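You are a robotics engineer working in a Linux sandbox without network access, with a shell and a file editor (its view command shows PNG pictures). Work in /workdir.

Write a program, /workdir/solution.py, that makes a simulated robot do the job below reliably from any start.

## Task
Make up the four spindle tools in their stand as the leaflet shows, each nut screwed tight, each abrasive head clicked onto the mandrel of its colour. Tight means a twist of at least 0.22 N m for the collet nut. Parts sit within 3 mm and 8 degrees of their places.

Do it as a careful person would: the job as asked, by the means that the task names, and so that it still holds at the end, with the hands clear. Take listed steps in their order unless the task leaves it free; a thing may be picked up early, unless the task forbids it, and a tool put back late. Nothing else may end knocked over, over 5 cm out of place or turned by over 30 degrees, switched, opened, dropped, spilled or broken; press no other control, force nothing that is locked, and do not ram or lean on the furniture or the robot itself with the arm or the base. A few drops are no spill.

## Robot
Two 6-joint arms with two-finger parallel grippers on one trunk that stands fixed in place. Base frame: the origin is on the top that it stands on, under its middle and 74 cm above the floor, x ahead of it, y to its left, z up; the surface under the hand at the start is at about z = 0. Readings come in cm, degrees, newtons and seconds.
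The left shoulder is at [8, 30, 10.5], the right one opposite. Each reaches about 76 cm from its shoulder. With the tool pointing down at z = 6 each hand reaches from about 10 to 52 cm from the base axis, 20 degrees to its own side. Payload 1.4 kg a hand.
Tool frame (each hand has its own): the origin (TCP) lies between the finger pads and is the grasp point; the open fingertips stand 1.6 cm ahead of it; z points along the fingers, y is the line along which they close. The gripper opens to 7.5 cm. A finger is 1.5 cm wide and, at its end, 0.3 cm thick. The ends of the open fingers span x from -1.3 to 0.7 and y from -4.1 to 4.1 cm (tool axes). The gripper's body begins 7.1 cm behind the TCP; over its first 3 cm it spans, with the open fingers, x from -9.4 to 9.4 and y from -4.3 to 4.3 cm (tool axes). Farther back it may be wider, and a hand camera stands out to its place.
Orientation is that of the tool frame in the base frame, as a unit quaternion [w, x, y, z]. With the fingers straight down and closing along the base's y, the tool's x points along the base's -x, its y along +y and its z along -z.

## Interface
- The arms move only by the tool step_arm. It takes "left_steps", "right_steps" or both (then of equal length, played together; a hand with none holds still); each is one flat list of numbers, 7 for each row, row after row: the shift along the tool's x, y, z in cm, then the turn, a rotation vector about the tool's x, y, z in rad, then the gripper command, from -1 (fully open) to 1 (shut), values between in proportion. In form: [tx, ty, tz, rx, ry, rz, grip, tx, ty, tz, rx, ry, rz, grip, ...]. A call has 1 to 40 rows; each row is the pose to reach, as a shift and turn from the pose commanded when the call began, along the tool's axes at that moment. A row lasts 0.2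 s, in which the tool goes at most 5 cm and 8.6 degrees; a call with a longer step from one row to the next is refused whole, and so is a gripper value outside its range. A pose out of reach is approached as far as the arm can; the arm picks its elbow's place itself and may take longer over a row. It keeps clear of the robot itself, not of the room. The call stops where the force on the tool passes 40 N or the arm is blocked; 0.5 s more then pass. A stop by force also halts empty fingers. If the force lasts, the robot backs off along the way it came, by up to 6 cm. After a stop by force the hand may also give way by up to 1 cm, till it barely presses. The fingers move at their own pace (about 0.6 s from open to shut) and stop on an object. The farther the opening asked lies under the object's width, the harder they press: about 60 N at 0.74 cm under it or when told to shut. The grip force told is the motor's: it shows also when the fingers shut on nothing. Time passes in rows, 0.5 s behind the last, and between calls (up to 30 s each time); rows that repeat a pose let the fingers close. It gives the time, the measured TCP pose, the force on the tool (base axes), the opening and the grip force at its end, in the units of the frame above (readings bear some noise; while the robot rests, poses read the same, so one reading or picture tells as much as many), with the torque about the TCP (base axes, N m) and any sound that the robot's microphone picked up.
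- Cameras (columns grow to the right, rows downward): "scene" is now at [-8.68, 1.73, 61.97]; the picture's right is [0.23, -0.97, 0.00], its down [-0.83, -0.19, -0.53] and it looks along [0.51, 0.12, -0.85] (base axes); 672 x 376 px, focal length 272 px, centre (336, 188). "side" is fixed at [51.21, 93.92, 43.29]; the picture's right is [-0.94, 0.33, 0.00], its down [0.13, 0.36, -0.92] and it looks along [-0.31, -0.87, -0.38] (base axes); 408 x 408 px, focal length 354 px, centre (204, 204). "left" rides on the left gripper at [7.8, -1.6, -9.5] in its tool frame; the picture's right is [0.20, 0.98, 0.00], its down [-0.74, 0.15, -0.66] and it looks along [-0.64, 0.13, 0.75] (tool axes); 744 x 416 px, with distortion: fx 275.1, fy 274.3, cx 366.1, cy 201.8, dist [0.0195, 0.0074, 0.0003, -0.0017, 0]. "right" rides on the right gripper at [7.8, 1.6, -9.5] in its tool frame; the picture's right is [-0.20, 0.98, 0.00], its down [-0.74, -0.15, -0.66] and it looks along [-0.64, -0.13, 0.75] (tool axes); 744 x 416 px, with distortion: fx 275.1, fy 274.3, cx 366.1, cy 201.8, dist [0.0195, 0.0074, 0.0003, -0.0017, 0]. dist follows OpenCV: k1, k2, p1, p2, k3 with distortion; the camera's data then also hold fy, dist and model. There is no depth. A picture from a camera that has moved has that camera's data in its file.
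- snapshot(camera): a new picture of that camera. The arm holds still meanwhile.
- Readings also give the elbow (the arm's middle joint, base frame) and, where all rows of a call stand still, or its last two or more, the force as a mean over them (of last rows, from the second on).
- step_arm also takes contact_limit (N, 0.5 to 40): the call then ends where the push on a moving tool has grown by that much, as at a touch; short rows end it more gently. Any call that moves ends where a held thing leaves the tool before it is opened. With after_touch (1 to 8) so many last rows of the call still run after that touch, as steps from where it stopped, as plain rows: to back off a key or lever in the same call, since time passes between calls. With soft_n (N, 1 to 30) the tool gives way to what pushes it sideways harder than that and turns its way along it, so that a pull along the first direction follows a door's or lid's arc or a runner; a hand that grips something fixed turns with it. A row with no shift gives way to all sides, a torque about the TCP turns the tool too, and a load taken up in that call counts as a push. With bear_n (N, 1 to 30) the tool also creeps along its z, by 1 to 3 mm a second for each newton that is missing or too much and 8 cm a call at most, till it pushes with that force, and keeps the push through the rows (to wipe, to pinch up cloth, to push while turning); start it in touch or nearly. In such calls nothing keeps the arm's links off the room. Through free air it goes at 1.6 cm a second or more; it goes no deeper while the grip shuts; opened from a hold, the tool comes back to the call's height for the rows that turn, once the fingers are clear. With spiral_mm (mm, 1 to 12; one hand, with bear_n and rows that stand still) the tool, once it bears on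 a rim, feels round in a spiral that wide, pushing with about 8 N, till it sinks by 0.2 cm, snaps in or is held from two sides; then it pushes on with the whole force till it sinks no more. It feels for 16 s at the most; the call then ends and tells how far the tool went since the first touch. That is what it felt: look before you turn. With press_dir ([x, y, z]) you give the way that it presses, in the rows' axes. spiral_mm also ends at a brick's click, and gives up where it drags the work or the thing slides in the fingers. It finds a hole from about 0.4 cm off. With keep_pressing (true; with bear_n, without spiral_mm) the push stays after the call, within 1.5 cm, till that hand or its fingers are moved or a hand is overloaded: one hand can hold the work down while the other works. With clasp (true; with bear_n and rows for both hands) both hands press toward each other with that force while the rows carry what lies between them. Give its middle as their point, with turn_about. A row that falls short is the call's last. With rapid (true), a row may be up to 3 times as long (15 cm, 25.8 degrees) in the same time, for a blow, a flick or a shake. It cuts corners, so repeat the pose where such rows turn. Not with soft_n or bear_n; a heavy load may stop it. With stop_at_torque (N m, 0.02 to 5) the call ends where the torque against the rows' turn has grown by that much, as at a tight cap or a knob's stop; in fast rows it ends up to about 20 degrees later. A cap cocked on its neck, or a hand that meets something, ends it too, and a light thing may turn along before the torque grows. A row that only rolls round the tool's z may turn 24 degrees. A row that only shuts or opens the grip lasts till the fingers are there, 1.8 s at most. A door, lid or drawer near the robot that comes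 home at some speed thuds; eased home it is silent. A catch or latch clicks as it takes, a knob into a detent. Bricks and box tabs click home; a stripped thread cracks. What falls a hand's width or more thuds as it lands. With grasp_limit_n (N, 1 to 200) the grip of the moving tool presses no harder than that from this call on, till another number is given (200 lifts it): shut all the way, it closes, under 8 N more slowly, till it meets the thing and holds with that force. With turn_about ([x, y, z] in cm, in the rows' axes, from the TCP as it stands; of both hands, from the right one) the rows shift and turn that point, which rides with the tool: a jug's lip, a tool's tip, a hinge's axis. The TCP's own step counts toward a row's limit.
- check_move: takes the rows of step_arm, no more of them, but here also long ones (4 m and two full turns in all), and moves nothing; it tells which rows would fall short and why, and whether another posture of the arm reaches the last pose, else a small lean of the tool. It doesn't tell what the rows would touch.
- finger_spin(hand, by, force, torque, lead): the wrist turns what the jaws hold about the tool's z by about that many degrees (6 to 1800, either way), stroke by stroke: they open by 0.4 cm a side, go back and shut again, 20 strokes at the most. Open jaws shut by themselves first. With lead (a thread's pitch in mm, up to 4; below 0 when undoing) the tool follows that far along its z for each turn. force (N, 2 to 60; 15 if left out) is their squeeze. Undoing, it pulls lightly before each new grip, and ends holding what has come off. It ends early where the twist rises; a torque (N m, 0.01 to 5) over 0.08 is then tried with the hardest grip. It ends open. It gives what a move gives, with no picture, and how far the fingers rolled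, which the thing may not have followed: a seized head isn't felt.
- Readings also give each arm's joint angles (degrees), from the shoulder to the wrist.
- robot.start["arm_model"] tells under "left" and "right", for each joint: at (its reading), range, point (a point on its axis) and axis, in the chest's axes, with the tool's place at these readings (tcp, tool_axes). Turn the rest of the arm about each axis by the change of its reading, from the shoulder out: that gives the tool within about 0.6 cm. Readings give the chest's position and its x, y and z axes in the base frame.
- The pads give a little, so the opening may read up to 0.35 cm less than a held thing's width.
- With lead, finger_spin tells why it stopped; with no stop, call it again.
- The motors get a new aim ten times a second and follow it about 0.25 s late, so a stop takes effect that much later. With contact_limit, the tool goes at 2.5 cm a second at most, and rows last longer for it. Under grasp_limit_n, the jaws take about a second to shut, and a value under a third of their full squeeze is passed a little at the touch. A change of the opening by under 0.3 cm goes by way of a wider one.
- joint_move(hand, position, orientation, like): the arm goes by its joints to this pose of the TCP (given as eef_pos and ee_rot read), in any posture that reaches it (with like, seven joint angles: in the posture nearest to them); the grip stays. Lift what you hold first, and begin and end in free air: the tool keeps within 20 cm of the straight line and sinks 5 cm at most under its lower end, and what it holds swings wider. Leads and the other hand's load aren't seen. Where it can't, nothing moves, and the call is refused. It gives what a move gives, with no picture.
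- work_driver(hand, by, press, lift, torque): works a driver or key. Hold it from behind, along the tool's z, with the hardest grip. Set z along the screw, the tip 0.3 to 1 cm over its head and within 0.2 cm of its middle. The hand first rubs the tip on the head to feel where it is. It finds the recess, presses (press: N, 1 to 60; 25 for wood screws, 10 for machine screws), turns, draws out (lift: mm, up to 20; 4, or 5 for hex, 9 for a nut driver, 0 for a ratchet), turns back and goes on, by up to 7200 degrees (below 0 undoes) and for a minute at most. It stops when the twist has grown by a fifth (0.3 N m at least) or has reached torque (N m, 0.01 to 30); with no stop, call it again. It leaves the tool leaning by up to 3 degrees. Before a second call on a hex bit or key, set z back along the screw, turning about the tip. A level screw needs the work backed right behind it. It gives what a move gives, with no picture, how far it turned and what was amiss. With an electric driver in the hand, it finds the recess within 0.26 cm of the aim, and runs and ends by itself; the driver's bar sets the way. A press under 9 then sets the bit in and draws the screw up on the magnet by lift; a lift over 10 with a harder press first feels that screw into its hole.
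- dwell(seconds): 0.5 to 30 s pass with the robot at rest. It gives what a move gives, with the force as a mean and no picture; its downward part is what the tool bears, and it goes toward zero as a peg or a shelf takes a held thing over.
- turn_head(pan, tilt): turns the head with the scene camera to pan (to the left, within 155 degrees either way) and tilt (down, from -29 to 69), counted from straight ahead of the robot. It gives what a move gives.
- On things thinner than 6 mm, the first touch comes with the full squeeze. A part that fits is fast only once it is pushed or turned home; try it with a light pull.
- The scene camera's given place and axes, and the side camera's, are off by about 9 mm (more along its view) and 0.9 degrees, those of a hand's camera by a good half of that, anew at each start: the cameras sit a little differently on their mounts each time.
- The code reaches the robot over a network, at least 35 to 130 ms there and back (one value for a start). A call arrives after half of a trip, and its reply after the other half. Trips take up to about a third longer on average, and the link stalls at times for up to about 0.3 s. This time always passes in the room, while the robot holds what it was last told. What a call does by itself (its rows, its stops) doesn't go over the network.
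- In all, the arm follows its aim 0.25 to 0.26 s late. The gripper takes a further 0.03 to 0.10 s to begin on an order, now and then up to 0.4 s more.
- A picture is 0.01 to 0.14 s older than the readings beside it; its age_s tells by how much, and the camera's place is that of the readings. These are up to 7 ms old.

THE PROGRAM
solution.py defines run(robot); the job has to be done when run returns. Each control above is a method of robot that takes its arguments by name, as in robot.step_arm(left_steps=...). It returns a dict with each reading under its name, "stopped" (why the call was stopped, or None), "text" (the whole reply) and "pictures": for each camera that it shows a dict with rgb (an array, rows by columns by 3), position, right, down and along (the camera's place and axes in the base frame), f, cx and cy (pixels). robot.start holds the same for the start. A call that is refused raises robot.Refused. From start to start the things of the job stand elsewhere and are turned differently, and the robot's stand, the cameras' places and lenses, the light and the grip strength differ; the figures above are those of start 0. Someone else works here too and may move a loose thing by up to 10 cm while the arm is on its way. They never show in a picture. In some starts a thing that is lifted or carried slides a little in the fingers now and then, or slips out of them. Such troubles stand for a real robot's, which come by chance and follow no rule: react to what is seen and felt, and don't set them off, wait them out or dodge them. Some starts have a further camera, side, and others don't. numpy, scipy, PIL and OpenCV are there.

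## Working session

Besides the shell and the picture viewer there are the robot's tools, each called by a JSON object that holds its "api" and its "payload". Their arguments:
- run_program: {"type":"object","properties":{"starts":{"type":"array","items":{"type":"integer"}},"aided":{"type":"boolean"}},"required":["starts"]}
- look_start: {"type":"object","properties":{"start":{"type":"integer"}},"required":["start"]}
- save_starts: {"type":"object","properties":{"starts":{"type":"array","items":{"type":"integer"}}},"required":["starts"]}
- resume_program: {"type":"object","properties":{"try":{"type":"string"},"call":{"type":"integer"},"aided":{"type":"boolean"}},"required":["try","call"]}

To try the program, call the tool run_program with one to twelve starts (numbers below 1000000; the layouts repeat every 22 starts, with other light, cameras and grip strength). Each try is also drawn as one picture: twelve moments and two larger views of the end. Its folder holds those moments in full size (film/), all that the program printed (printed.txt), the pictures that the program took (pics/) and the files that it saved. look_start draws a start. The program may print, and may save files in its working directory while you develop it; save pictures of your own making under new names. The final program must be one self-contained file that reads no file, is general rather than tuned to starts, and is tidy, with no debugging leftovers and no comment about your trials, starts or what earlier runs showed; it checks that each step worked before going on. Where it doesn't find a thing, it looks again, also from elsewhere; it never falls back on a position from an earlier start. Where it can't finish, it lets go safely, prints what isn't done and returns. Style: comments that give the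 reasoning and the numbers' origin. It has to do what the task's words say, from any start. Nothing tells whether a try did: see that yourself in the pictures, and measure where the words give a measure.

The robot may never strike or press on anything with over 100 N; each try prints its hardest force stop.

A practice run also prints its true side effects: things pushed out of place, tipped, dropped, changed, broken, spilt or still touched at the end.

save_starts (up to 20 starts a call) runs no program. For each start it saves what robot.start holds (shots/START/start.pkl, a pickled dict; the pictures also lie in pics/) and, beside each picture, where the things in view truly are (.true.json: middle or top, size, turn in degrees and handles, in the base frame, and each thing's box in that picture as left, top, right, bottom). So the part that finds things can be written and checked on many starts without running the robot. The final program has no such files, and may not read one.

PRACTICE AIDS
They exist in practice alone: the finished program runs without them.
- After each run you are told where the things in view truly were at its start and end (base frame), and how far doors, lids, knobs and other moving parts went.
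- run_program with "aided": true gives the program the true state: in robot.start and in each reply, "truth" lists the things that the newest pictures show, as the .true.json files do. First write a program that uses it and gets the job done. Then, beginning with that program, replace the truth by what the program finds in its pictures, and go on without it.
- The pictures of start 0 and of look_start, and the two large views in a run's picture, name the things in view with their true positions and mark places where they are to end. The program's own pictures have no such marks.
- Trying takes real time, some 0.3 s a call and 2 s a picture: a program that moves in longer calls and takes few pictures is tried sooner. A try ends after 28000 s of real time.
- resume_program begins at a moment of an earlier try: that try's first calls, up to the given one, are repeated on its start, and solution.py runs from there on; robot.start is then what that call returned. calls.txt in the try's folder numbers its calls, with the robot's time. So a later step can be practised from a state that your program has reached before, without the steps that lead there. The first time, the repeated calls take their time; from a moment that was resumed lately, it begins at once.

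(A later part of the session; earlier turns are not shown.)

```bash
cd /workdir; cat src/c_pictures.py src/d_world.py
```

```text
# ---------------------------------------------------------------------------------------------
# Pictures, and what the models would look like in them.
# ---------------------------------------------------------------------------------------------

class Rays:
    """Rays from one eye, with the first surface that each meets: the table, or a body."""

    def __init__(self, eye, directions, scene=(), table=True):
        self.eye, self.directions = eye, directions
        sinking = (directions[:, Z] < -1e-3) & table
        self.depth = np.where(sinking, -eye[Z] / np.minimum(directions[:, Z], -1e-3), 1e3)
        self.material = np.full(len(directions), MATERIAL.table)
        self.index = np.full(len(directions), -1)
        self.normal = np.tile(UP, (len(directions), 1))
        for index, (body, pose) in enumerate(scene):
            self.add(body.shape, pose, index)

    def add(self, shape, pose, index=0):
        def passing(eye, directions, centre, radius):
            offset = centre - eye
            along = directions @ offset
            return np.flatnonzero((offset @ offset - along**2 < radius**2) & (along > -radius))

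        axes = pose[:3, :3]
        near = passing(self.eye, self.directions, place(pose) + axes @ shape.ball[0], shape.ball[1])
        if not len(near):
            return
        eye, directions = (self.eye - place(pose)) @ axes, self.directions[near] @ axes
        for solid in shape.solids:
            close = passing(eye, directions, *solid.ball)
            if not len(close):
                continue
            rate = directions[close] @ solid.planes[:, :3].T + 1e-12
            depth = -(solid.planes[:, :3] @ eye + solid.planes[:, 3]) / rate
            entries = np.where(rate < 0, depth, -1e9)
            entry, leave = entries.max(1), np.where(rate >= 0, depth, 1e9).min(1)
            hit = (0 < entry) & (entry < leave) & (entry < self.depth[near[close]])
            rays = near[close[hit]]
            self.depth[rays], self.material[rays], self.index[rays] = entry[hit], solid.material, index
            self.normal[rays] = solid.planes[entries[hit].argmax(1), :3] @ axes.T

    def points(self):
        return self.eye + self.directions * self.depth[:, None]


class View:
    """One picture, with the arms' readings at the time. World.stage gives it its pose."""

    def __init__(self, camera, picture, postures):
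        self.camera, self.postures = camera, postures
        self.rgb = np.ascontiguousarray(picture['rgb'], np.uint8)
        self.size = np.array(self.rgb.shape[1::-1])
        self.focal = np.array([picture['f'], picture.get('fy', picture['f'])])
        self.centre = np.array([picture['cx'], picture['cy']])
        self.lens = np.array(picture.get('dist', np.zeros(5)), float)
        self.told = shift(picture['position'])
        axes = np.transpose([picture[name] for name in ('right', 'down', 'along')])
        self.told[:3, :3] = Rotation.from_matrix(axes).as_matrix()
        self.pose, self.frames, self.cells, self.fitted = self.told, None, None, False

    def project(self, points):
        """Pixels of points; those behind the camera land far outside the picture."""
        local = (points - place(self.pose)) @ self.pose[:3, :3]
        depth = np.maximum(local[..., Z], .3)
        x, y = np.clip(local[..., X] / depth, -3, 3), np.clip(local[..., Y] / depth, -3, 3)
        k1, k2, p1, p2 = self.lens[:4]
        square = x * x + y * y
        gain = 1 + square * (k1 + k2 * square) + 2 * (p1 * y + p2 * x)
        pixels = np.stack([x * gain + p2 * square, y * gain + p1 * square], -1)
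        return np.where(local[..., Z:] > .3, pixels * self.focal + self.centre, -3000)

    def directions(self, pixels):
        matrix = np.vstack([np.c_[np.diag(self.focal), self.centre], UP])
        flat = cv2.undistortPoints(pixels.astype(float).reshape(-1, 1, 2), matrix, self.lens)[:, 0]
        return unit(np.c_[flat, np.ones(len(flat))] @ self.pose[:3, :3].T)

    def cast(self, pixels, scene):
        return Rays(place(self.pose), self.directions(pixels), scene)

    def lattice(self, stride):
        rows, columns = grid(*[np.arange(stride // 2, n, stride) for n in self.size[::-1]])
        return np.c_[columns, rows]

    def shows(self, pixels, margin=2):
        return ((pixels > margin) & (pixels < self.size - 1 - margin)).all(-1)

    def cells_at(self, pixels):
        pixels = np.clip(pixels + .5, 0, self.size - 1).astype(np.int32)
        return self.cells[pixels[..., 1], pixels[..., 0]]

    def flow(self, points):
        """How the pixels of points move with a twist of space: n x 2 x 6."""
        moved = self.project(points[:, None] + .01 * np.eye(3)) - self.project(points)[:, None]
        by_shift = np.swapaxes(moved, 1, 2) / .01
        return np.concatenate([by_shift, np.cross(points[:, None], by_shift)], -1)

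    def outline(self, scene, wanted, spacing):
        """Evenly spaced points on the visible edges of some bodies, with what lies each side."""
        eye, found = place(self.pose), []
        for index in wanted:
            body, pose = scene[index]
            local_eye = (eye - place(pose)) @ pose[:3, :3]
            facing = np.einsum('efk,ek->ef', body.shape.flanks, local_eye - body.shape.edges[:, 0]) > 0
            edges = body.shape.edges[facing.any(1) & (body.shape.sharp | ~facing.all(1))]
            # Long edges are cut into pieces of 2 cm, since near pieces look longer than far ones.
            pieces = np.ceil(norm(edges[:, 1] - edges[:, 0]) / 2).astype(int)
            edge = np.repeat(np.arange(len(edges)), pieces)
            run = (edges[edge, 1] - edges[edge, 0]) / pieces[edge, None]
            start = edges[edge, 0] + run * (np.arange(len(edge)) - np.searchsorted(edge, edge))[:, None]
            sight = start + run / 2 - local_eye
            count = norm(np.cross(run, sight)) / np.maximum(norm(sight), 4)**2 * self.focal[0] / spacing
            marks = np.arange(.5, count.sum())
            k = np.searchsorted(count.cumsum(), marks)
            points = start[k] + run[k] * ((count.cumsum()[k] - marks) / count[k])[:, None]
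            found.append((np.full(len(k), index), points, carry(pose, points),
                          carry(pose, points + .01 * unit(run[k]))))
        index, local, points, ahead = map(np.concatenate, zip(*found))
        pixels = self.project(points)
        keep = np.flatnonzero(self.shows(pixels, 5))
        if not len(keep):
            return None
        normals = unit(self.project(ahead[keep]) - pixels[keep])[:, ::-1] * (1, -1)
        beside = self.directions(np.vstack([pixels[keep] - 1.5 * normals, pixels[keep] + 1.5 * normals]))
        rays = Rays(eye, np.vstack([unit(points[keep] - eye), beside]), scene)
        behind = norm(points[keep] - eye) - rays.depth.reshape(3, -1)
        sides, facets = rays.material.reshape(3, -1)[1:], rays.normal.reshape(3, -1, 3)[1:]
        visible = (behind[0] < .04) & (behind.max(0) < 1.2) & (sides != MATERIAL.robot).all(0)
        visible &= (sides[0] != sides[1]) | ((facets[0] * facets[1]).sum(1) < .7)
        keep = keep[visible]
        if not len(keep):
            return None
        return SimpleNamespace(index=index[keep], local=local[keep], normals=normals[visible],
                               sides=sides[:, visible])

    def edges_near(self, pixels, outline, doubt):
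        """For each outline point, the likeliest edge along its normal: offset and quality."""
        offsets = np.arange(-1, 1.001, 1 / 32) * 16
        offsets = offsets[abs(offsets) <= min(2.5 * doubt.max(), 13) + 3]
        line = pixels[:, None] + offsets[:, None] * outline.normals[:, None]
        along = outline.normals[:, None, ::-1] * (1, -1)
        # Three lines average the grain, and the square root evens it between dark and bright.
        profile = np.mean([cv2.remap(self.rgb, (line + k * along).astype(np.float32), None, cv2.INTER_LINEAR,
                                     borderMode=cv2.BORDER_REPLICATE) for k in (-1, 0, 1)], 0)
        profile = 12 * np.sqrt(profile + 8)
        slope = norm(profile[:, 2:] - profile[:, :-2])
        before, peak, after, offsets = slope[:, 2:-4], slope[:, 3:-3], slope[:, 4:-2], offsets[4:-4]
        cells = self.cells_at(line)
        fits = np.minimum(ODDS[outline.sides[0, :, None], cells[:, :-8]] / 2, 1)
        fits += np.minimum(ODDS[outline.sides[1, :, None], cells[:, 8:]] / 2, 1)
        quality = np.clip((peak - 3) / 10, 0, 1) * (.2 + .4 * fits) * (peak >= before) * (peak > after)
        best = (quality * np.exp(-.5 * (offsets / doubt[:, None])**2)).argmax(1)
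        before, peak, after, quality = [a[np.arange(len(best)), best] for a in (before, peak, after, quality)]
        fine = np.clip(.25 * (after - before) / (2 * peak - before - after + 1e-6), -.25, .25)
        return offsets[best] + fine, quality * (abs(offsets[best]) < 3 * doubt)


# ---------------------------------------------------------------------------------------------
# The world as believed: one Kalman filter over the errors of both arms and all cameras and the
# poses of all bodies. Every picture improves all of them.
# ---------------------------------------------------------------------------------------------

CAMERA_MOUNTS = {                           # the task's figures, as shift and rotation vector
    'left': as_pose([7.77, -1.64, -9.49, -.5992, -.4875, 1.3048]),
    'right': as_pose([7.79, 1.64, -9.48, -.5138, -.6325, 1.6891]),
}


def spread(xy, z, tilt, yaw):
    return np.array([xy, xy, z, tilt * DEG, tilt * DEG, yaw * DEG])


class Arm:
    """An arm's readings, and the errors that lie between them and its true pose."""

    # Joint zeros; sag per kg m; play that changes as the joints move; base; camera mount.
    ZERO, SAG, PLAY, BASE, MOUNT = (slice(k, k + 6) for k in range(0, 30, 6))
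    PLAY_SPREAD = np.array([.06, .06, .06, .1, .1, .1]) * DEG
    SPREAD = np.r_[np.array([1, .7, .7, 3, 3, 3]) * DEG, np.array([0, .2, .2, 1, 2, 0]) * DEG,
                   PLAY_SPREAD, spread(.4, .3, .7, .4), spread(.45, .55, .35, .35)]

    def __init__(self, name):
        self.name, self.errors = name, np.zeros(30)
        self.errors[self.SAG] = np.array([0, -.4, -.6, -4.8, -8.5, 0]) * DEG
        self.joints, self.width, self.load = None, None, None

    def read(self, reply):
        angles, side = reply[self.name + '_joint angles'], 1 if self.name == 'left' else -1
        joints = np.array([-side * angles[0], angles[1], angles[3] - 90, angles[4] - 90,
                           side * (angles[5] - 90), side * angles[6]]) * DEG
        # The angles are rounded to 0.1 degrees, 0.7 mm at the tool; its place is told more finely.
        frames = chain(joints)
        moves, tip = joint_twists(frames), place(frames[6])
        miss = np.array(reply[self.name + '_eef_pos']) - BASES[self.name] - tip
        self.joints = joints + np.linalg.lstsq((moves[:, :3] + np.cross(moves[:, 3:], tip)).T, miss, rcond=None)[0]
        self.width = reply[self.name + '_gripper_width']

    def nudge(self, step):
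        self.errors += step

    def base(self):
        return shift(BASES[self.name]) @ as_pose(self.errors[self.BASE])

    def mount(self):
        return nudged(CAMERA_MOUNTS[self.name], self.errors[self.MOUNT])

    def bend(self, joints):
        errors = self.errors
        return errors[self.ZERO] + errors[self.PLAY] + errors[self.SAG] * gravity_torque(chain(joints))

    def frames(self, joints):
        return self.base() @ chain(joints + self.bend(joints))

    def tool(self, joints=None):
        """Where the tool truly is at these readings."""
        return self.frames(self.joints if joints is None else joints)[..., 6, :, :]

    def joints_for(self, tool):
        """The readings at which the tool is truly at this pose."""
        joints = solve_chain(inverse(self.base()) @ tool)
        return joints - self.bend(joints)

    def tool_twists(self, frames):
        """How each error moves the tool: 6 x 30."""
        by_joint = joint_twists(frames).T
        return np.hstack([by_joint, by_joint * gravity_torque(frames), by_joint,
                          twists(np.array(BASES[self.name])), np.zeros((6, 6))])


class FixedCamera:
    """How the scene or side camera sits off the pose that it is said to have."""

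    SPREAD = spread(.7, 1., .8, .8)

    def __init__(self):
        self.offset = np.eye(4)

    def nudge(self, step):
        self.offset = self.offset @ as_pose(step)


class World:
    def __init__(self):
        self.slots, self.cov, self.bodies = {}, np.zeros((0, 0)), []
        self.arms = {name: Arm(name) for name in BASES}
        self.cameras = {**self.arms, 'scene': FixedCamera(), 'side': FixedCamera()}
        for camera in self.cameras.values():
            self.doubt(camera, camera.SPREAD)
        self.settled, self.table_colour = {}, {}
        self.random = np.random.default_rng(0)

    def doubt(self, owner, sigmas):
        """Forgets what is known of the owner's errors; they now have these spreads."""
        if owner not in self.slots:
            self.slots[owner] = len(self.cov) + np.arange(len(sigmas))
            self.cov = np.pad(self.cov, (0, len(sigmas)))
        slots = self.slots[owner]
        self.cov[slots] = self.cov[:, slots] = 0
        self.cov[slots, slots] = sigmas**2

    def add(self, body, sigmas):
        self.bodies.append(body)
        self.doubt(body, sigmas)
        return body

    def remove(self, body):
        self.bodies.remove(body)
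        keep = np.delete(np.arange(len(self.cov)), self.slots.pop(body))
        self.cov = self.cov[np.ix_(keep, keep)]
        self.slots = {owner: np.searchsorted(keep, slots) for owner, slots in self.slots.items()}

    def frozen(self):
        """A copy to try things out in: its cameras stay where each picture's fit left them."""
        twin = copy.copy(self)
        twin.slots, twin.cov, twin.bodies = {}, np.zeros((0, 0)), list(self.bodies)
        return twin

    def nudge(self, step):
        for owner, slots in self.slots.items():
            owner.nudge(step[slots])

    def loosen(self, arm, joints):
        """The play that a picture has shown holds nearby, and fades over some 15 degrees."""
        moved = norm(joints - self.settled.get(arm, joints))
        kept, slots = np.exp(-(moved + .02) / .25), self.slots[arm][Arm.PLAY]
        self.settled[arm] = joints
        arm.errors[Arm.PLAY] *= kept
        self.cov[slots] *= kept
        self.cov[:, slots] *= kept
        self.cov[slots, slots] += (1 - kept**2) * Arm.PLAY_SPREAD**2

    def other(self, arm):
        return next(other for other in self.arms.values() if other is not arm)

    def pose_of(self, body):
        return body.holder.tool() @ body.pose if body.holder else body.pose

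    def view(self, camera, picture):
        """Wraps a picture, and sorts its pixels by their colour against the table's."""
        view = View(camera, picture, {arm: (arm.joints, arm.width) for arm in self.arms.values()})
        pixels = view.lattice(12)
        rays = view.cast(pixels, self.stage(view))
        x, y, _ = rays.points().T
        smooth = cv2.GaussianBlur(view.rgb.astype(np.float32), (0, 0), .7)
        bare = smooth[pixels[:, 1], pixels[:, 0]][(rays.index < 0) & (0 < x) & (x < 60) & (abs(y) < 75)]
        # The table is the one warm, pale thing here: blue is 0.75 to 0.97 of red on every camera.
        red, green, blue = bare.T + 1
        bare = bare[(.7 * red < blue) & (blue < .97 * red) & (abs(green / red - .95) < .12) & (red > 60)]
        if len(bare) > 40 or camera not in self.table_colour:
            self.table_colour[camera] = np.median(bare, 0) if len(bare) else np.array([135., 127, 110])
        view.cells = colour_cells(smooth / self.table_colour[camera].astype(np.float32))
        return view

    def stage(self, view):
        """Sets the view's pose as now believed, and lists (body, pose) for all that it may show."""
        frames, camera = view.frames, self.cameras[view.camera]
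        if camera in self.slots:
            frames = view.frames = {arm: arm.frames(joints) for arm, (joints, _) in view.postures.items()}
            view.pose = frames[camera][6] @ camera.mount() if camera in frames else view.told @ camera.offset
        scene = [(b, frames[b.holder][6] @ b.pose if b.holder else b.pose) for b in self.bodies]
        scene.append((Body('robot', None, FOOTINGS), np.eye(4)))
        for arm, (_, width) in view.postures.items():
            tool = frames[arm][6]
            scene += [(Body('robot', None, shape), frames[arm][k]) for k, shape in LIMBS.items()]
            scene += [(Body('finger', None, shape, arm), tool @ shift((0, side * width / 2, 0)))
                      for side, shape in FINGERS.items()]
            if arm is not camera:
                scene.append((Body('robot', None, STALK), tool))
        return scene

    def sway(self, view, body, pose):
        """How each error in the filter moves a body against the view's camera: 6 x n."""
        moves, camera = np.zeros((6, len(self.cov))), self.cameras[view.camera]
        axes = view.frames[body.holder][6, :3, :3] if body.holder else np.eye(3)
        if body in self.slots:
            moves[:, self.slots[body]] = twists(place(pose), axes)
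        if camera not in self.slots:
            return moves
        if body.holder:
            moves[:, self.slots[body.holder]] += body.holder.tool_twists(view.frames[body.holder])
        if camera in view.frames:
            own = camera.tool_twists(view.frames[camera])
            own[:, Arm.MOUNT] = twists(place(view.pose), view.frames[camera][6, :3, :3])
        else:
            own = twists(place(view.pose), view.pose[:3, :3])
        moves[:, self.slots[camera]] -= own
        return moves

    def align(self, view, prior, scene, wanted):
        """A rough step that lays the bodies on their colours, by the cross-entropy method."""
        corners = np.vstack([view.project(carry(scene[k][1], scene[k][0].shape.points)) for k in wanted])
        pixels = view.lattice(1)
        pixels = pixels[((pixels >= corners.min(0)) & (pixels <= corners.max(0))).all(1)]
        pixels = pixels[self.random.permutation(len(pixels))[:12000]]
        if not len(pixels):
            return np.zeros(len(self.cov))
        rays = view.cast(pixels, scene)
        chosen = np.flatnonzero(np.isin(rays.index, wanted))[:500]
        if len(chosen) < 10:
            return np.zeros(len(self.cov))
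        pixels, material = pixels[chosen], rays.material[chosen]
        sways = {k: self.sway(view, *scene[k]) for k in wanted}
        values, vectors = np.linalg.eigh(prior)
        root = vectors * np.sqrt(np.maximum(values, 0))
        moves = np.vstack([flow @ sways[k] for flow, k in zip(view.flow(rays.points()[chosen]), rays.index[chosen])])
        # Only the few mixes of errors that move pixels much are worth a search.
        modes = np.linalg.svd(moves @ root, full_matrices=False)[2][:8]
        root, best = root @ modes.T, np.zeros(len(modes))
        moves, scatter = (moves @ root).T, 1.3 * np.eye(len(modes))
        for count in (2000, 700, 500, 400, 300, 300, 300):
            tries = best + self.random.normal(size=(count, len(best))) @ scatter.T
            cells = view.cells_at(pixels + (tries @ moves).reshape(count, -1, 2))
            score = np.clip(ODDS[material, cells] - ODDS[MATERIAL.table, cells], -4, 4).mean(1)
            elite = tries[np.argsort(.01 * (tries**2).sum(1) - score)[:30]]
            best, scatter = elite.mean(0), np.linalg.cholesky(1.5 * np.cov(elite.T) + 1e-5 * np.eye(len(best)))
        return root @ best

    def fit(self, view, bodies=None, fingers=False):
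        """Learns from a picture. Returns, for each body in it, how many outline points show and
        the share of them that found their edge; nothing if the fixtures cannot be made to fit."""
        camera = self.cameras[view.camera]
        if camera in view.postures and camera in self.slots:
            self.loosen(camera, view.postures[camera][0])
        for widening in (0, 0, .3, 1):
            prior = self.cov.copy()
            if camera in self.slots:
                prior[self.slots[camera], self.slots[camera]] += (widening * camera.SPREAD)**2
            seen, step, cov = self.match(view, prior, self.bodies if bodies is None else bodies, fingers)
            counts, shares = np.transpose([seen[b] for b in seen if b.kind in LANDMARKS] + [(0, 0)])
            unsure = camera in self.slots and prior[self.slots[camera], self.slots[camera]].max() > .15
            if counts @ shares >= (.7 if widening or unsure else .55) * counts.sum() - 30 * (not unsure):
                self.cov, view.fitted = cov, True
                return seen
            self.nudge(-step)
        self.stage(view)
        view.fitted = False
        return {}

    def match(self, view, prior, bodies, fingers):
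        """One iterated Kalman update on edges, sought in a narrowing band round the outlines."""
        scene, total, cov, seen = self.stage(view), np.zeros(len(prior)), prior, {}
        wanted = [k for k, (body, _) in enumerate(scene) if body in bodies or
                  (fingers and body.kind == 'finger' and body.holder.name == view.camera)]
        for stage in range(8):
            if stage in (0, 1, 3, 5):
                outline = view.outline(scene, wanted, 3.)
            if outline is None:
                self.nudge(-total)
                return {}, 0 * total, prior
            groups = {k: outline.index == k for k in np.unique(outline.index)}
            sways = {k: self.sway(view, *scene[k]) for k in groups}
            points, doubt = np.zeros_like(outline.local), np.zeros(len(outline.local))
            for k, own in groups.items():
                points[own] = carry(scene[k][1], outline.local[own])
            slopes = np.einsum('ni,nij->nj', outline.normals, view.flow(points))
            for k, own in groups.items():
                doubt[own] = abs((slopes[own] @ (sways[k] @ cov @ sways[k].T) * slopes[own]).sum(1))**.5
            if stage == 0:
                # Edges can be told apart only within a few pixels; colours reach farther.
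                lost = [k for k, own in groups.items() if np.percentile(doubt[own], 80) > 3]
                step = self.align(view, prior, scene, lost) if lost else total
                band = min(doubt.max(), 3)
            else:
                # In pixels: the grain, and a quarter of a millimetre for the models' errors.
                noise = np.hypot(.45, .025 * view.focal[0] / norm(points - place(view.pose)))
                doubt = np.hypot(band if stage < 4 else np.minimum(doubt, band), 1.6 * noise)
                offset, quality = view.edges_near(view.project(points), outline, doubt)
                # Neighbours on an edge share their error: about six count as one.
                weight = quality / (1 + (offset / doubt)**2)**2 / noise**2 / 6
                firm, pull, seen, band = np.zeros_like(cov), np.zeros_like(total), {}, .7 * band
                for k, own in groups.items():
                    share = np.mean((quality[own] > .25) & (abs(offset[own]) < 1.5 * doubt[own]))
                    seen[scene[k][0]] = own.sum(), share
                    weighted = slopes[own].T * weight[own] * min(1, (share / .4)**4)
                    firm += sways[k].T @ (weighted @ slopes[own]) @ sways[k]
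                    pull += sways[k].T @ (weighted @ offset[own])
                cov = np.linalg.solve(np.eye(len(cov)) + prior @ firm, prior)
                step = cov @ (pull + firm @ total) - total
            self.nudge(step)
            total, scene = total + step, self.stage(view)
        return seen, total, (cov + cov.T) / 2
```

```bash
cd /workdir; cat src/e_search.py src/f_planning.py
```

```text
# ---------------------------------------------------------------------------------------------
# Finding things: a pose is scored by how much better the pictures' colours are explained with
# the body there than without it.
# ---------------------------------------------------------------------------------------------

def even_directions(count):
    z = (np.arange(count) + .5) / count * 2 - 1
    angle = np.arange(count) * np.pi * (3 - np.sqrt(5))
    return np.c_[np.sqrt(1 - z * z) * np.cos(angle), np.sqrt(1 - z * z) * np.sin(angle), z]


SIGHTS = even_directions(160)


def probes_of(shape):
    """For each line of sight: points spread over what shows, their materials, and the area."""
    if shape.probes is None:
        centre, radius = shape.ball
        random, count, found = np.random.default_rng(0), 64 if radius < 6 else 200, []
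        for sight in SIGHTS:
            across = np.linalg.svd(sight[None])[2][1:]
            flat = (shape.points - centre) @ across.T
            aims = centre + random.uniform(flat.min(0), flat.max(0), (12 * count, 2)) @ across
            rays = Rays(centre + 200 * sight, unit(aims - centre - 200 * sight), table=False)
            rays.add(shape, np.eye(4))
            hits = np.flatnonzero(rays.index == 0)
            chosen = np.resize(hits, count)
            found.append((rays.points()[chosen], rays.material[chosen],
                          np.ptp(flat, axis=0).prod() * len(hits) / len(aims)))
        shape.probes = [np.array(part) for part in zip(*found)]
    return shape.probes


def resting(shape, x, y, floor, tilt, heading, spin):
    """Poses with the shape's middle over (x, y) and its lowest point at the floor's height."""
    poses = turn(Z, heading) @ turn(Y, tilt) @ turn(Z, spin - heading)
    lowest = (poses[..., Z, :3] @ shape.points[::2].T).min(-1)
    middle = poses[..., :3, :3] @ shape.ball[0]
    poses[..., :3, 3] = np.stack([x - middle[..., X], y - middle[..., Y], floor - lowest], -1)
    return poses


class Search:
    STRIDE = 3                              # pixels between the rays that draw the known scene

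    def __init__(self, world, views):
        self.world, self.drawn = world, {}
        for view in views:
            scene = world.frozen().stage(view)
            rays = self.drawn[view] = view.cast(view.lattice(self.STRIDE), scene)
            rays.material[(rays.index < 0) & (rays.points()[:, X] > 77)] = MATERIAL.wall

    def add(self, body):
        for rays in self.drawn.values():
            rays.add(body.shape, body.pose)

    def sample(self, view, points):
        """At points: whether the view shows them, their colour cells, the odds of those as is."""
        rays, pixels = self.drawn[view], view.project(points)
        columns, rows = (view.size - 1 - self.STRIDE // 2) // self.STRIDE + 1
        cell = np.clip((pixels + .5) / self.STRIDE, 0, (columns - 1, rows - 1)).astype(np.int32)
        ray = cell[..., 1] * columns + cell[..., 0]
        material, cells = rays.material[ray], view.cells_at(pixels)
        shown = view.shows(pixels) & (material != MATERIAL.robot)
        shown &= norm(points - rays.eye) < rays.depth[ray] + .5
        return shown, cells, ODDS[material, cells]

    def gain(self, shape, poses, probes=None):
        """For each pose the gain in log odds times area, and the area that showed."""
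        points, materials, areas = probes_of(shape)
        gain, area = np.zeros(len(poses)), np.zeros(len(poses))
        middles = carry(poses, shape.ball[0][None])[:, 0]
        for view, rays in self.drawn.items():
            distance = norm(rays.eye - middles)
            near = view.shows(view.project(middles), -view.focal[0] * shape.ball[1] / distance[:, None])
            near = np.flatnonzero(near)
            for batch in np.array_split(near, len(near) // 3000 + 1):
                sight = np.einsum('nij,ni->nj', poses[batch, :3, :3], rays.eye - middles[batch])
                sight = (sight @ SIGHTS.T).argmax(1)
                shown, cells, as_is = self.sample(view, carry(poses[batch], points[sight, :probes]))
                better = np.clip(ODDS[materials[sight, :probes], cells] - as_is, -4, 4)
                weight = areas[sight] * np.minimum(1, 40 / distance[batch])     # far views blur
                gain[batch] += weight * (better * shown).mean(1)
                area[batch] += weight * shown.mean(1)
        return gain, area

    def oddness(self, x, y, z):
        """The share of the views in which a point has a colour that the known scene lacks."""
        points, odd, seen = np.stack(np.broadcast_arrays(x, y, z), -1), 0, 0
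        for view in self.drawn:
            shown, _, as_is = self.sample(view, points)
            odd, seen = odd + shown * (as_is < 2), seen + shown
        return odd / np.maximum(seen, 1), seen

    def polish(self, shape, start, scatter):
        """Climbs from the arguments of resting() to the best pose nearby."""
        best, scatter = np.array(start, float), np.array(scatter, float)
        for _ in range(6):
            tries = best + self.world.random.normal(size=(120, 6)) * scatter
            tries[:, 2] = np.maximum(tries[:, 2], 0)
            elite = tries[np.argsort(-self.gain(shape, resting(shape, *tries.T))[0])[:12]]
            best, scatter = elite.mean(0), .7 * elite.std(0) + .35 * scatter
        pose = resting(shape, *best)
        gain, area = self.gain(shape, pose[None])
        return SimpleNamespace(pose=pose, gain=gain[0], merit=gain[0] / (area[0] + 1e-9))

    def best(self, shape, starts, scatter, count):
        """The best few distinct poses, each polished, from many rows of arguments of resting()."""
        if not len(starts):
            return []
        gain, found = self.gain(shape, resting(shape, *starts.T), 24 if shape.ball[1] < 6 else 60)[0], []
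        for _ in range(count):
            start = starts[gain.argmax()]
            if gain.max() <= 0:
                break
            found.append(self.polish(shape, start, scatter))
            gain[norm(starts[:, :2] - start[:2]) < 3] = 0
        return sorted(found, key=lambda f: -f.gain)

    def fixture(self, kind):
        """A fixture stands flat on the table, turned no more than 40 degrees from the robot."""
        shape = SHAPES[kind]
        x, y = grid(np.arange(10, 75, 1.5), np.arange(-70, 70, 1.5))
        odd = self.oddness(x, y, shape.height * .6)[0] > .4
        k, spin = grid(np.flatnonzero(odd), np.arange(-40, 41, 8) * DEG)
        found = self.best(shape, np.c_[x[k], y[k], np.zeros((len(k), 3)), spin], (1, 1, 0, 0, 0, .07), 4)
        # A place that shows in many views gains most; one that fits has the best merit.
        return max(found, key=lambda f: f.merit**3 * f.gain, default=None)

    def check(self, kind, pose):
        """Fits a candidate's edges in its nearest views. Gives the body and the share that held."""
        world = self.world.frozen()
        pose, sigmas = at_rest(kind, pose, self.world.bodies)
        body = world.add(Body(kind, pose), sigmas)
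        probes = carry(pose, body.shape.points[::5])
        views = [view for view in self.drawn if self.sample(view, probes)[0].mean() > .6]
        views = sorted(views, key=lambda view: norm(place(view.pose) - place(pose)))[:3]
        for view in views[:0:-1]:
            world.fit(view, [body])
        counts, shares = np.transpose([world.fit(view, [body]).get(body, (0, 0)) for view in views] + [(1, 0)])
        return body, counts @ shares / counts.sum()

    def parts(self, kind, count, x, y, tumbled=False):
        """Candidates for a loose part over these points, best first. Only a part that has
        tumbled may stand on its head."""
        shape = SHAPES[kind]
        # The bob's felt has the table's colour, so the hub is what stands out.
        level = .7 if kind == 'felt bob' else shape.height * .6
        odd = np.flatnonzero(self.oddness(x, y, level)[0] > .2)
        k, tilt = grid(odd, (0, np.pi)[:1 + tumbled])
        starts = np.c_[x[k], y[k], 0 * k + .2, tilt, np.zeros((len(k), 2))]
        found = self.best(shape, starts, (.5, .5, .4, .12, 1.5, 1.5), count + 2)
        odd = np.flatnonzero(self.oddness(x, y, .8 * shape.radius)[0] > .4)
        k, heading = grid(odd, np.arange(0, 360, 30) * DEG)
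        starts = np.c_[x[k], y[k], 0 * k, 0 * k + 82 * DEG, heading, heading]
        found += self.best(shape, starts, (.5, .5, .1, .2, .2, 1.), count // 2 + 2)
        found = [f for f in found if f.merit > .4 and (tumbled or tilt_of(f.pose) < 120 * DEG)]
        for f in found:
            f.body, f.share = self.check(kind, f.pose)
        return sorted(found, key=lambda f: -f.merit * f.share**3 * f.gain**.3)


def at_rest(kind, pose, others):
    """A rough pose of a loose part put straight if it stands, and the spreads of its errors."""
    shape = SHAPES[kind]
    if tilt_of(pose) > 9 * DEG:
        return pose, spread(.25, .2, 4, 8)
    middle = carry(pose, shape.ball[0][None])[0]
    under = Rays(np.r_[middle[:2], 20] + (.3, .3, 0), -UP[None],
                 [(b, b.pose) for b in others if b.kind in LANDMARKS]).points()[0, Z]
    pose = shift((*middle[:2], under if under < 1 else place(pose)[Z]))  @ turn(Z, heading_of(pose))
    return pose, spread(.25, .01 if under < .1 else .1, .2, 15)


# ---------------------------------------------------------------------------------------------
# Planning. The arm is a set of balls; a ball's distance from a convex solid is taken as its
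# largest distance from any face's plane, which is never too optimistic.
# ---------------------------------------------------------------------------------------------

FULL_OPENING = 7.5
FAR = 3.                                    # gaps wider than this are all the same
HIGH = np.array([-15, 5, -45, 0]) * DEG     # shoulder to wrist: the hand drawn in, 30 cm up
FINGER_GAP = .7                             # between each open finger and the part

# How high on itself each part is held, how far ahead of the TCP, and how wide it is there.
# The collet is taken by the very tips, which must stay above the chuck that it goes into.
GRIPS = {kind: SimpleNamespace(height=height, depth=depth, width=width)
         for kinds, height, depth, width in (
             (['chuck'], 8.3, .5, 3.2), (['collet'], 2.65, 1.2, 2.38), (['nut'], 1.1, .9, 4.22),
             (['router bit', 'red mandrel', 'blue mandrel', 'yellow mandrel'], 5.8, .6, .98),
             (['flap wheel'], 2.7, .8, 4.36), (['felt bob'], 2.5, .8, 3.2), (['disc pad'], 2.65, .8, 5))
         for kind in kinds}
LEANS, SPINS = np.arange(-20, 140, 6) * DEG, np.arange(0, 360, 10) * DEG


def grasp_of(kind, lean, spin, depth=None):
    """The tool in a part's frame. The fingers close across the part's axis, come from the side
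    opposite to spin, and lean away from that axis, the camera's side lowest."""
    grip = GRIPS[kind]
    return (shift(UP * grip.height) @ turn(Z, spin) @ turn(Y, -lean) @ DOWN @
            shift((.1, 0, -(depth or grip.depth))))


def hand_balls(arm, width):
    """Rows of x, y, z and radius in the tool frame; away from the tips they are padded."""
    balls = []
    for z, back, count, inner, thick in ((1.5, -.6, 3, 0, .32), (.8, -1.3, 4, 0, .42),
                                         (0, -2, 4, 0, .56), (-1, -2.9, 4, 0, .85),
                                         (-2, -3.9, 4, .1, 1.25), (-3.3, -5.4, 4, .2, 1.85),
                                         (-4.6, -8, 5, .3, 2.4), (-5.8, -9.8, 6, .2, 2.75)):
        balls += [(x, side * (width + inner + thick) / 2, z, (thick - inner) / 2) for side in (-1, 1)
                  for x in np.linspace(back + thick / 3, .56 - thick / 3, count)]
    balls += [(x, y, -7.6, 1.7) for x in np.linspace(-8.5, -.4, 5) for y in (-3.1, -1, 1, 3.1)]
    side = place(CAMERA_MOUNTS[arm.name])[Y]
    balls += [(8.5, side, -10.8, 2.1)] + [(x, side * (x + 4) / 12, -11.7, 1.4) for x in (0, 2, 4, 6)]
    return np.array(balls + [(-8, 0, -9.8, 2.3), (-4.4, 0, -11.5, 3.7), (-4.4, 0, -15.5, 3.7)])


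LIMB_BALLS = {1: np.array([(0, 0, z, 4.2) for z in (3, 9, 15, 21, 26.4)]),
              2: np.array([(x, 0, 6 * min(x / 6, 1), 4.5) for x in (6, 12, 18, 24.5)]),
              3: np.array([(0, 0, -7, 4.2), (6.7, 0, -6.7, 4.7)])}


def load_balls(shape, in_hand):
    """Points on a held part's rims."""
    points = shape.points[::2]
    return np.c_[carry(in_hand, points), np.zeros(len(points))]


def gaps(centres, radii, obstacles, floor=0.):
    """The smallest gap, for each row of balls, to the floor and the obstacles."""
    flat, radius = centres.reshape(-1, 3), np.resize(radii, centres.size // 3)
    x, y, z = np.ascontiguousarray(flat.T)
    gap = np.minimum(z - radius - floor, FAR)
    for shape, pose in obstacles:
        corners = carry(pose, shape.points)
        low, high = corners.min(0) - FAR, corners.max(0) + FAR
        near = np.flatnonzero((y + radius > low[Y]) & (y - radius < high[Y]))
        near = near[(z[near] - radius[near] < high[Z]) & (x[near] + radius[near] > low[X]) &
                    (x[near] - radius[near] < high[X])]
        if len(near):
            local = (flat[near] - place(pose)) @ pose[:3, :3]
            apart = np.min([(local @ s.planes[:, :3].T + s.planes[:, 3]).max(1) for s in shape.solids], 0)
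            gap[near] = np.minimum(gap[near], apart - radius[near])
    return gap.reshape(centres.shape[:-1]).min(-1)


def from_above(sights):
    return np.clip(sights[..., Z] * 2 - .4, 0, 1)


class Planner:
    def __init__(self, world):
        self.world, self.clutter = world, []
        # Until the parts are found, all is taken to be as tall as a chuck on a strip.
        self.floor = 11.

    def obstacles(self, arm, without=()):
        bodies = [b for b in self.world.bodies + self.clutter if b not in without and b.holder is not arm]
        found = [(b.shape, self.world.pose_of(b)) for b in bodies] + [(FOOTINGS, np.eye(4))]
        other = self.world.other(arm)
        if other in without:
            return found
        frames = other.frames(other.joints)
        found += [(shape, frames[k]) for k, shape in LIMBS.items()] + [(STALK, frames[6])]
        return found + [(shape, frames[6] @ shift((0, side * other.width / 2, 0)))
                        for side, shape in FINGERS.items()]

    def clearance(self, arm, joints, width, load=None, without=()):
        """The gap round the arm at each row of joints; load is a held part's balls."""
        frames, hand = arm.frames(joints), hand_balls(arm, width)
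        hand = hand if load is None else np.vstack([hand, load])
        balls = {6: hand, 2: LIMB_BALLS[2], 3: LIMB_BALLS[3]}
        centres = np.concatenate([carry(frames[:, k], b[:, :3]) for k, b in balls.items()], 1)
        radii = np.concatenate([b[:, 3] for b in balls.values()])
        gap = gaps(centres, radii, self.obstacles(arm, without), self.floor)
        own = np.concatenate([carry(frames[:, 1], LIMB_BALLS[1][:, :3]),
                              carry(frames[:, 0], np.array([(0, 0, 3.), (1, 0, 8)]))], 1)
        apart = norm(centres[:, :len(hand), None] - own[:, None]) - hand[:, 3, None] - 4.8
        return np.minimum(gap, apart.min((1, 2)))

    def path(self, arm, goal, width, without=()):
        """Corners of a free path in joint space: straight if it can be, else by way of height."""
        load = load_balls(arm.load.shape, arm.load.pose) if arm.load else None
        start = arm.joints
        ends = self.clearance(arm, np.array([start, goal]), width, load, without)

        def free(corners):
            legs = [np.linspace(a, b, int(abs(b - a).max() / (2 * DEG)) + 2)
                    for a, b in zip(corners, corners[1:])]
            joints = np.vstack(legs)
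            tips = place(arm.tool(joints))
            # Near its ends a path cannot be asked for more room than the ends have.
            need = np.minimum(np.min([.8 * gap - .05 + .2 * norm(tips - tip)
                                      for gap, tip in zip(ends, tips[[0, -1]])], 0), 2.5)
            return (self.clearance(arm, joints, width, load, without) > need).all()

        def raised(joints, part):
            return np.r_[joints[0], joints[1:5] + part * (HIGH - joints[1:5]), joints[5]]

        def above(joints):
            """A hand's height straight up, leaning outward as far as the wrist then needs."""
            tool = arm.tool(joints)
            leans = np.array([nudged(tool, (0, 0, 7, *(a * DEG * np.array([np.sin(joints[0]), -np.cos(joints[0]), 0]))))
                              for a in range(0, 41, 5)])
            found = arm.joints_for(leans)
            return list(found[joint_room(found) > 3 * DEG][:1])

        ways = [[]] + [[raised((start + goal) / 2, part)] for part in (.3, .6)]
        outs, ins = ([[], above(end)] + [[raised(end, part)] for part in (.3, .6, 1)] +
                     [above(end) + [raised(end, 1)]] for end in (start, goal))
        ways += [out + into[::-1] for out in outs for into in ins]
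        ways.sort(key=lambda way: abs(np.diff([start, *way, goal], axis=0)).max(1).sum() + .2 * len(way))
        for _ in range(40):
            wander = self.world.random.normal(size=(2, 6)) * (.2, .15, .15, .3, .3, .5)
            way = np.array([raised(start, .5), raised(goal, .5)]) + wander
            ways.append(list(np.clip(way, JOINT_LOW + .1, JOINT_HIGH - .1)))
        return next((way + [goal] for way in ways if free([start, *way, goal])), None)

    def viewpoint(self, arm, points, weights, near, favour=from_above, unhidden=False):
        """Corners of a path to where the hand's camera sees the most weight of these points.
        Seeing one from closer than near is worth no more. Also gives what each was worth."""
        towards = points[weights > 0] - BASES[arm.name]
        bearings = np.arctan2(towards[:, Y], towards[:, X]) / DEG
        low = (max(bearings.min() - 40, -120), -40, -50, -70, -50, -112)
        high = (min(bearings.max() + 40, 120), 70, 60, -5, 50, 112)
        joints = self.world.random.uniform(low, high, (12000, 6)) * DEG
        cameras = arm.tool(joints) @ arm.mount()
        keep = (cameras[:, Z, Z] < -.4) & (place(cameras)[:, Z] > self.floor + 9)
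        joints, cameras = joints[keep], cameras[keep]
        local = carry(inverse(cameras), points)
        across, down = (local[..., k] / np.maximum(local[..., Z], .1) for k in (X, Y))
        # The picture spans 1.3 by 0.72 each way; the fingers fill a wedge from its middle down.
        shown = (abs(across) < 1.2) & (abs(down) < .66) & (down < np.maximum(-.2, abs(across) - .7))
        sight = place(cameras)[:, None] - points
        worth = shown * np.minimum(1, near / norm(sight)) * favour(unit(sight)) / (1 + .3 * across**2)
        haste = 1 - .06 * abs(joints - arm.joints).max(1)
        best = np.argsort(-worth @ weights * haste)[:600]
        best = best[self.clearance(arm, joints[best], FULL_OPENING) >= FAR - .5][:60]
        if unhidden:
            scene = [(Body('', None, shape), pose) for shape, pose in self.obstacles(arm, unhidden)]
            for k in best:
                worth[k] *= Rays(place(cameras[k]), -unit(sight[k]), scene).depth > norm(sight[k]) - .5
        for k in best[np.argsort(-worth[best] @ weights * haste[best])][:5]:
            way = self.path(arm, joints[k], max(arm.width, 2))
            if way and worth[k] @ weights > 0:
                return way, worth[k]
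        return None, 0 * weights

    def strain(self, arm, body, pose, grasps, rise):
        """The cost of each grasp of a body at a pose, as the hand comes down on it from a height
        and goes up again; infinite where a joint comes near its stop or the hand near anything."""
        joints = arm.joints_for(shift(np.outer((0, .5, 1), UP * rise))[:, None] @ pose @ grasps)
        room, cost = joint_room(joints).min(0) / DEG, np.full(len(grasps), np.inf)
        able = np.flatnonzero(room > 4)
        if len(able):
            joints, width = joints[:, able], GRIPS[body.kind].width + 2 * FINGER_GAP
            gap = self.clearance(arm, joints.reshape(-1, 6), width, without=(body, self.world.other(arm)))
            hand = hand_balls(arm, width)
            own = gaps(carry(grasps[able], hand[:, :3]), hand[:, 3], [(body.shape, np.eye(4))], -99)
            gap = np.minimum(gap.reshape(3, -1).min(0), own + .2)
            # An arm that is nearly straight needs large, uncertain joint moves for small steps.
            straight = np.maximum(-joints[..., 2].min(0) / DEG - 35, 0) / 15
            cost[able] = np.where(gap > .1, 8 / room[able] + .25 / np.maximum(gap, .1) + straight, np.inf)
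        return cost
```

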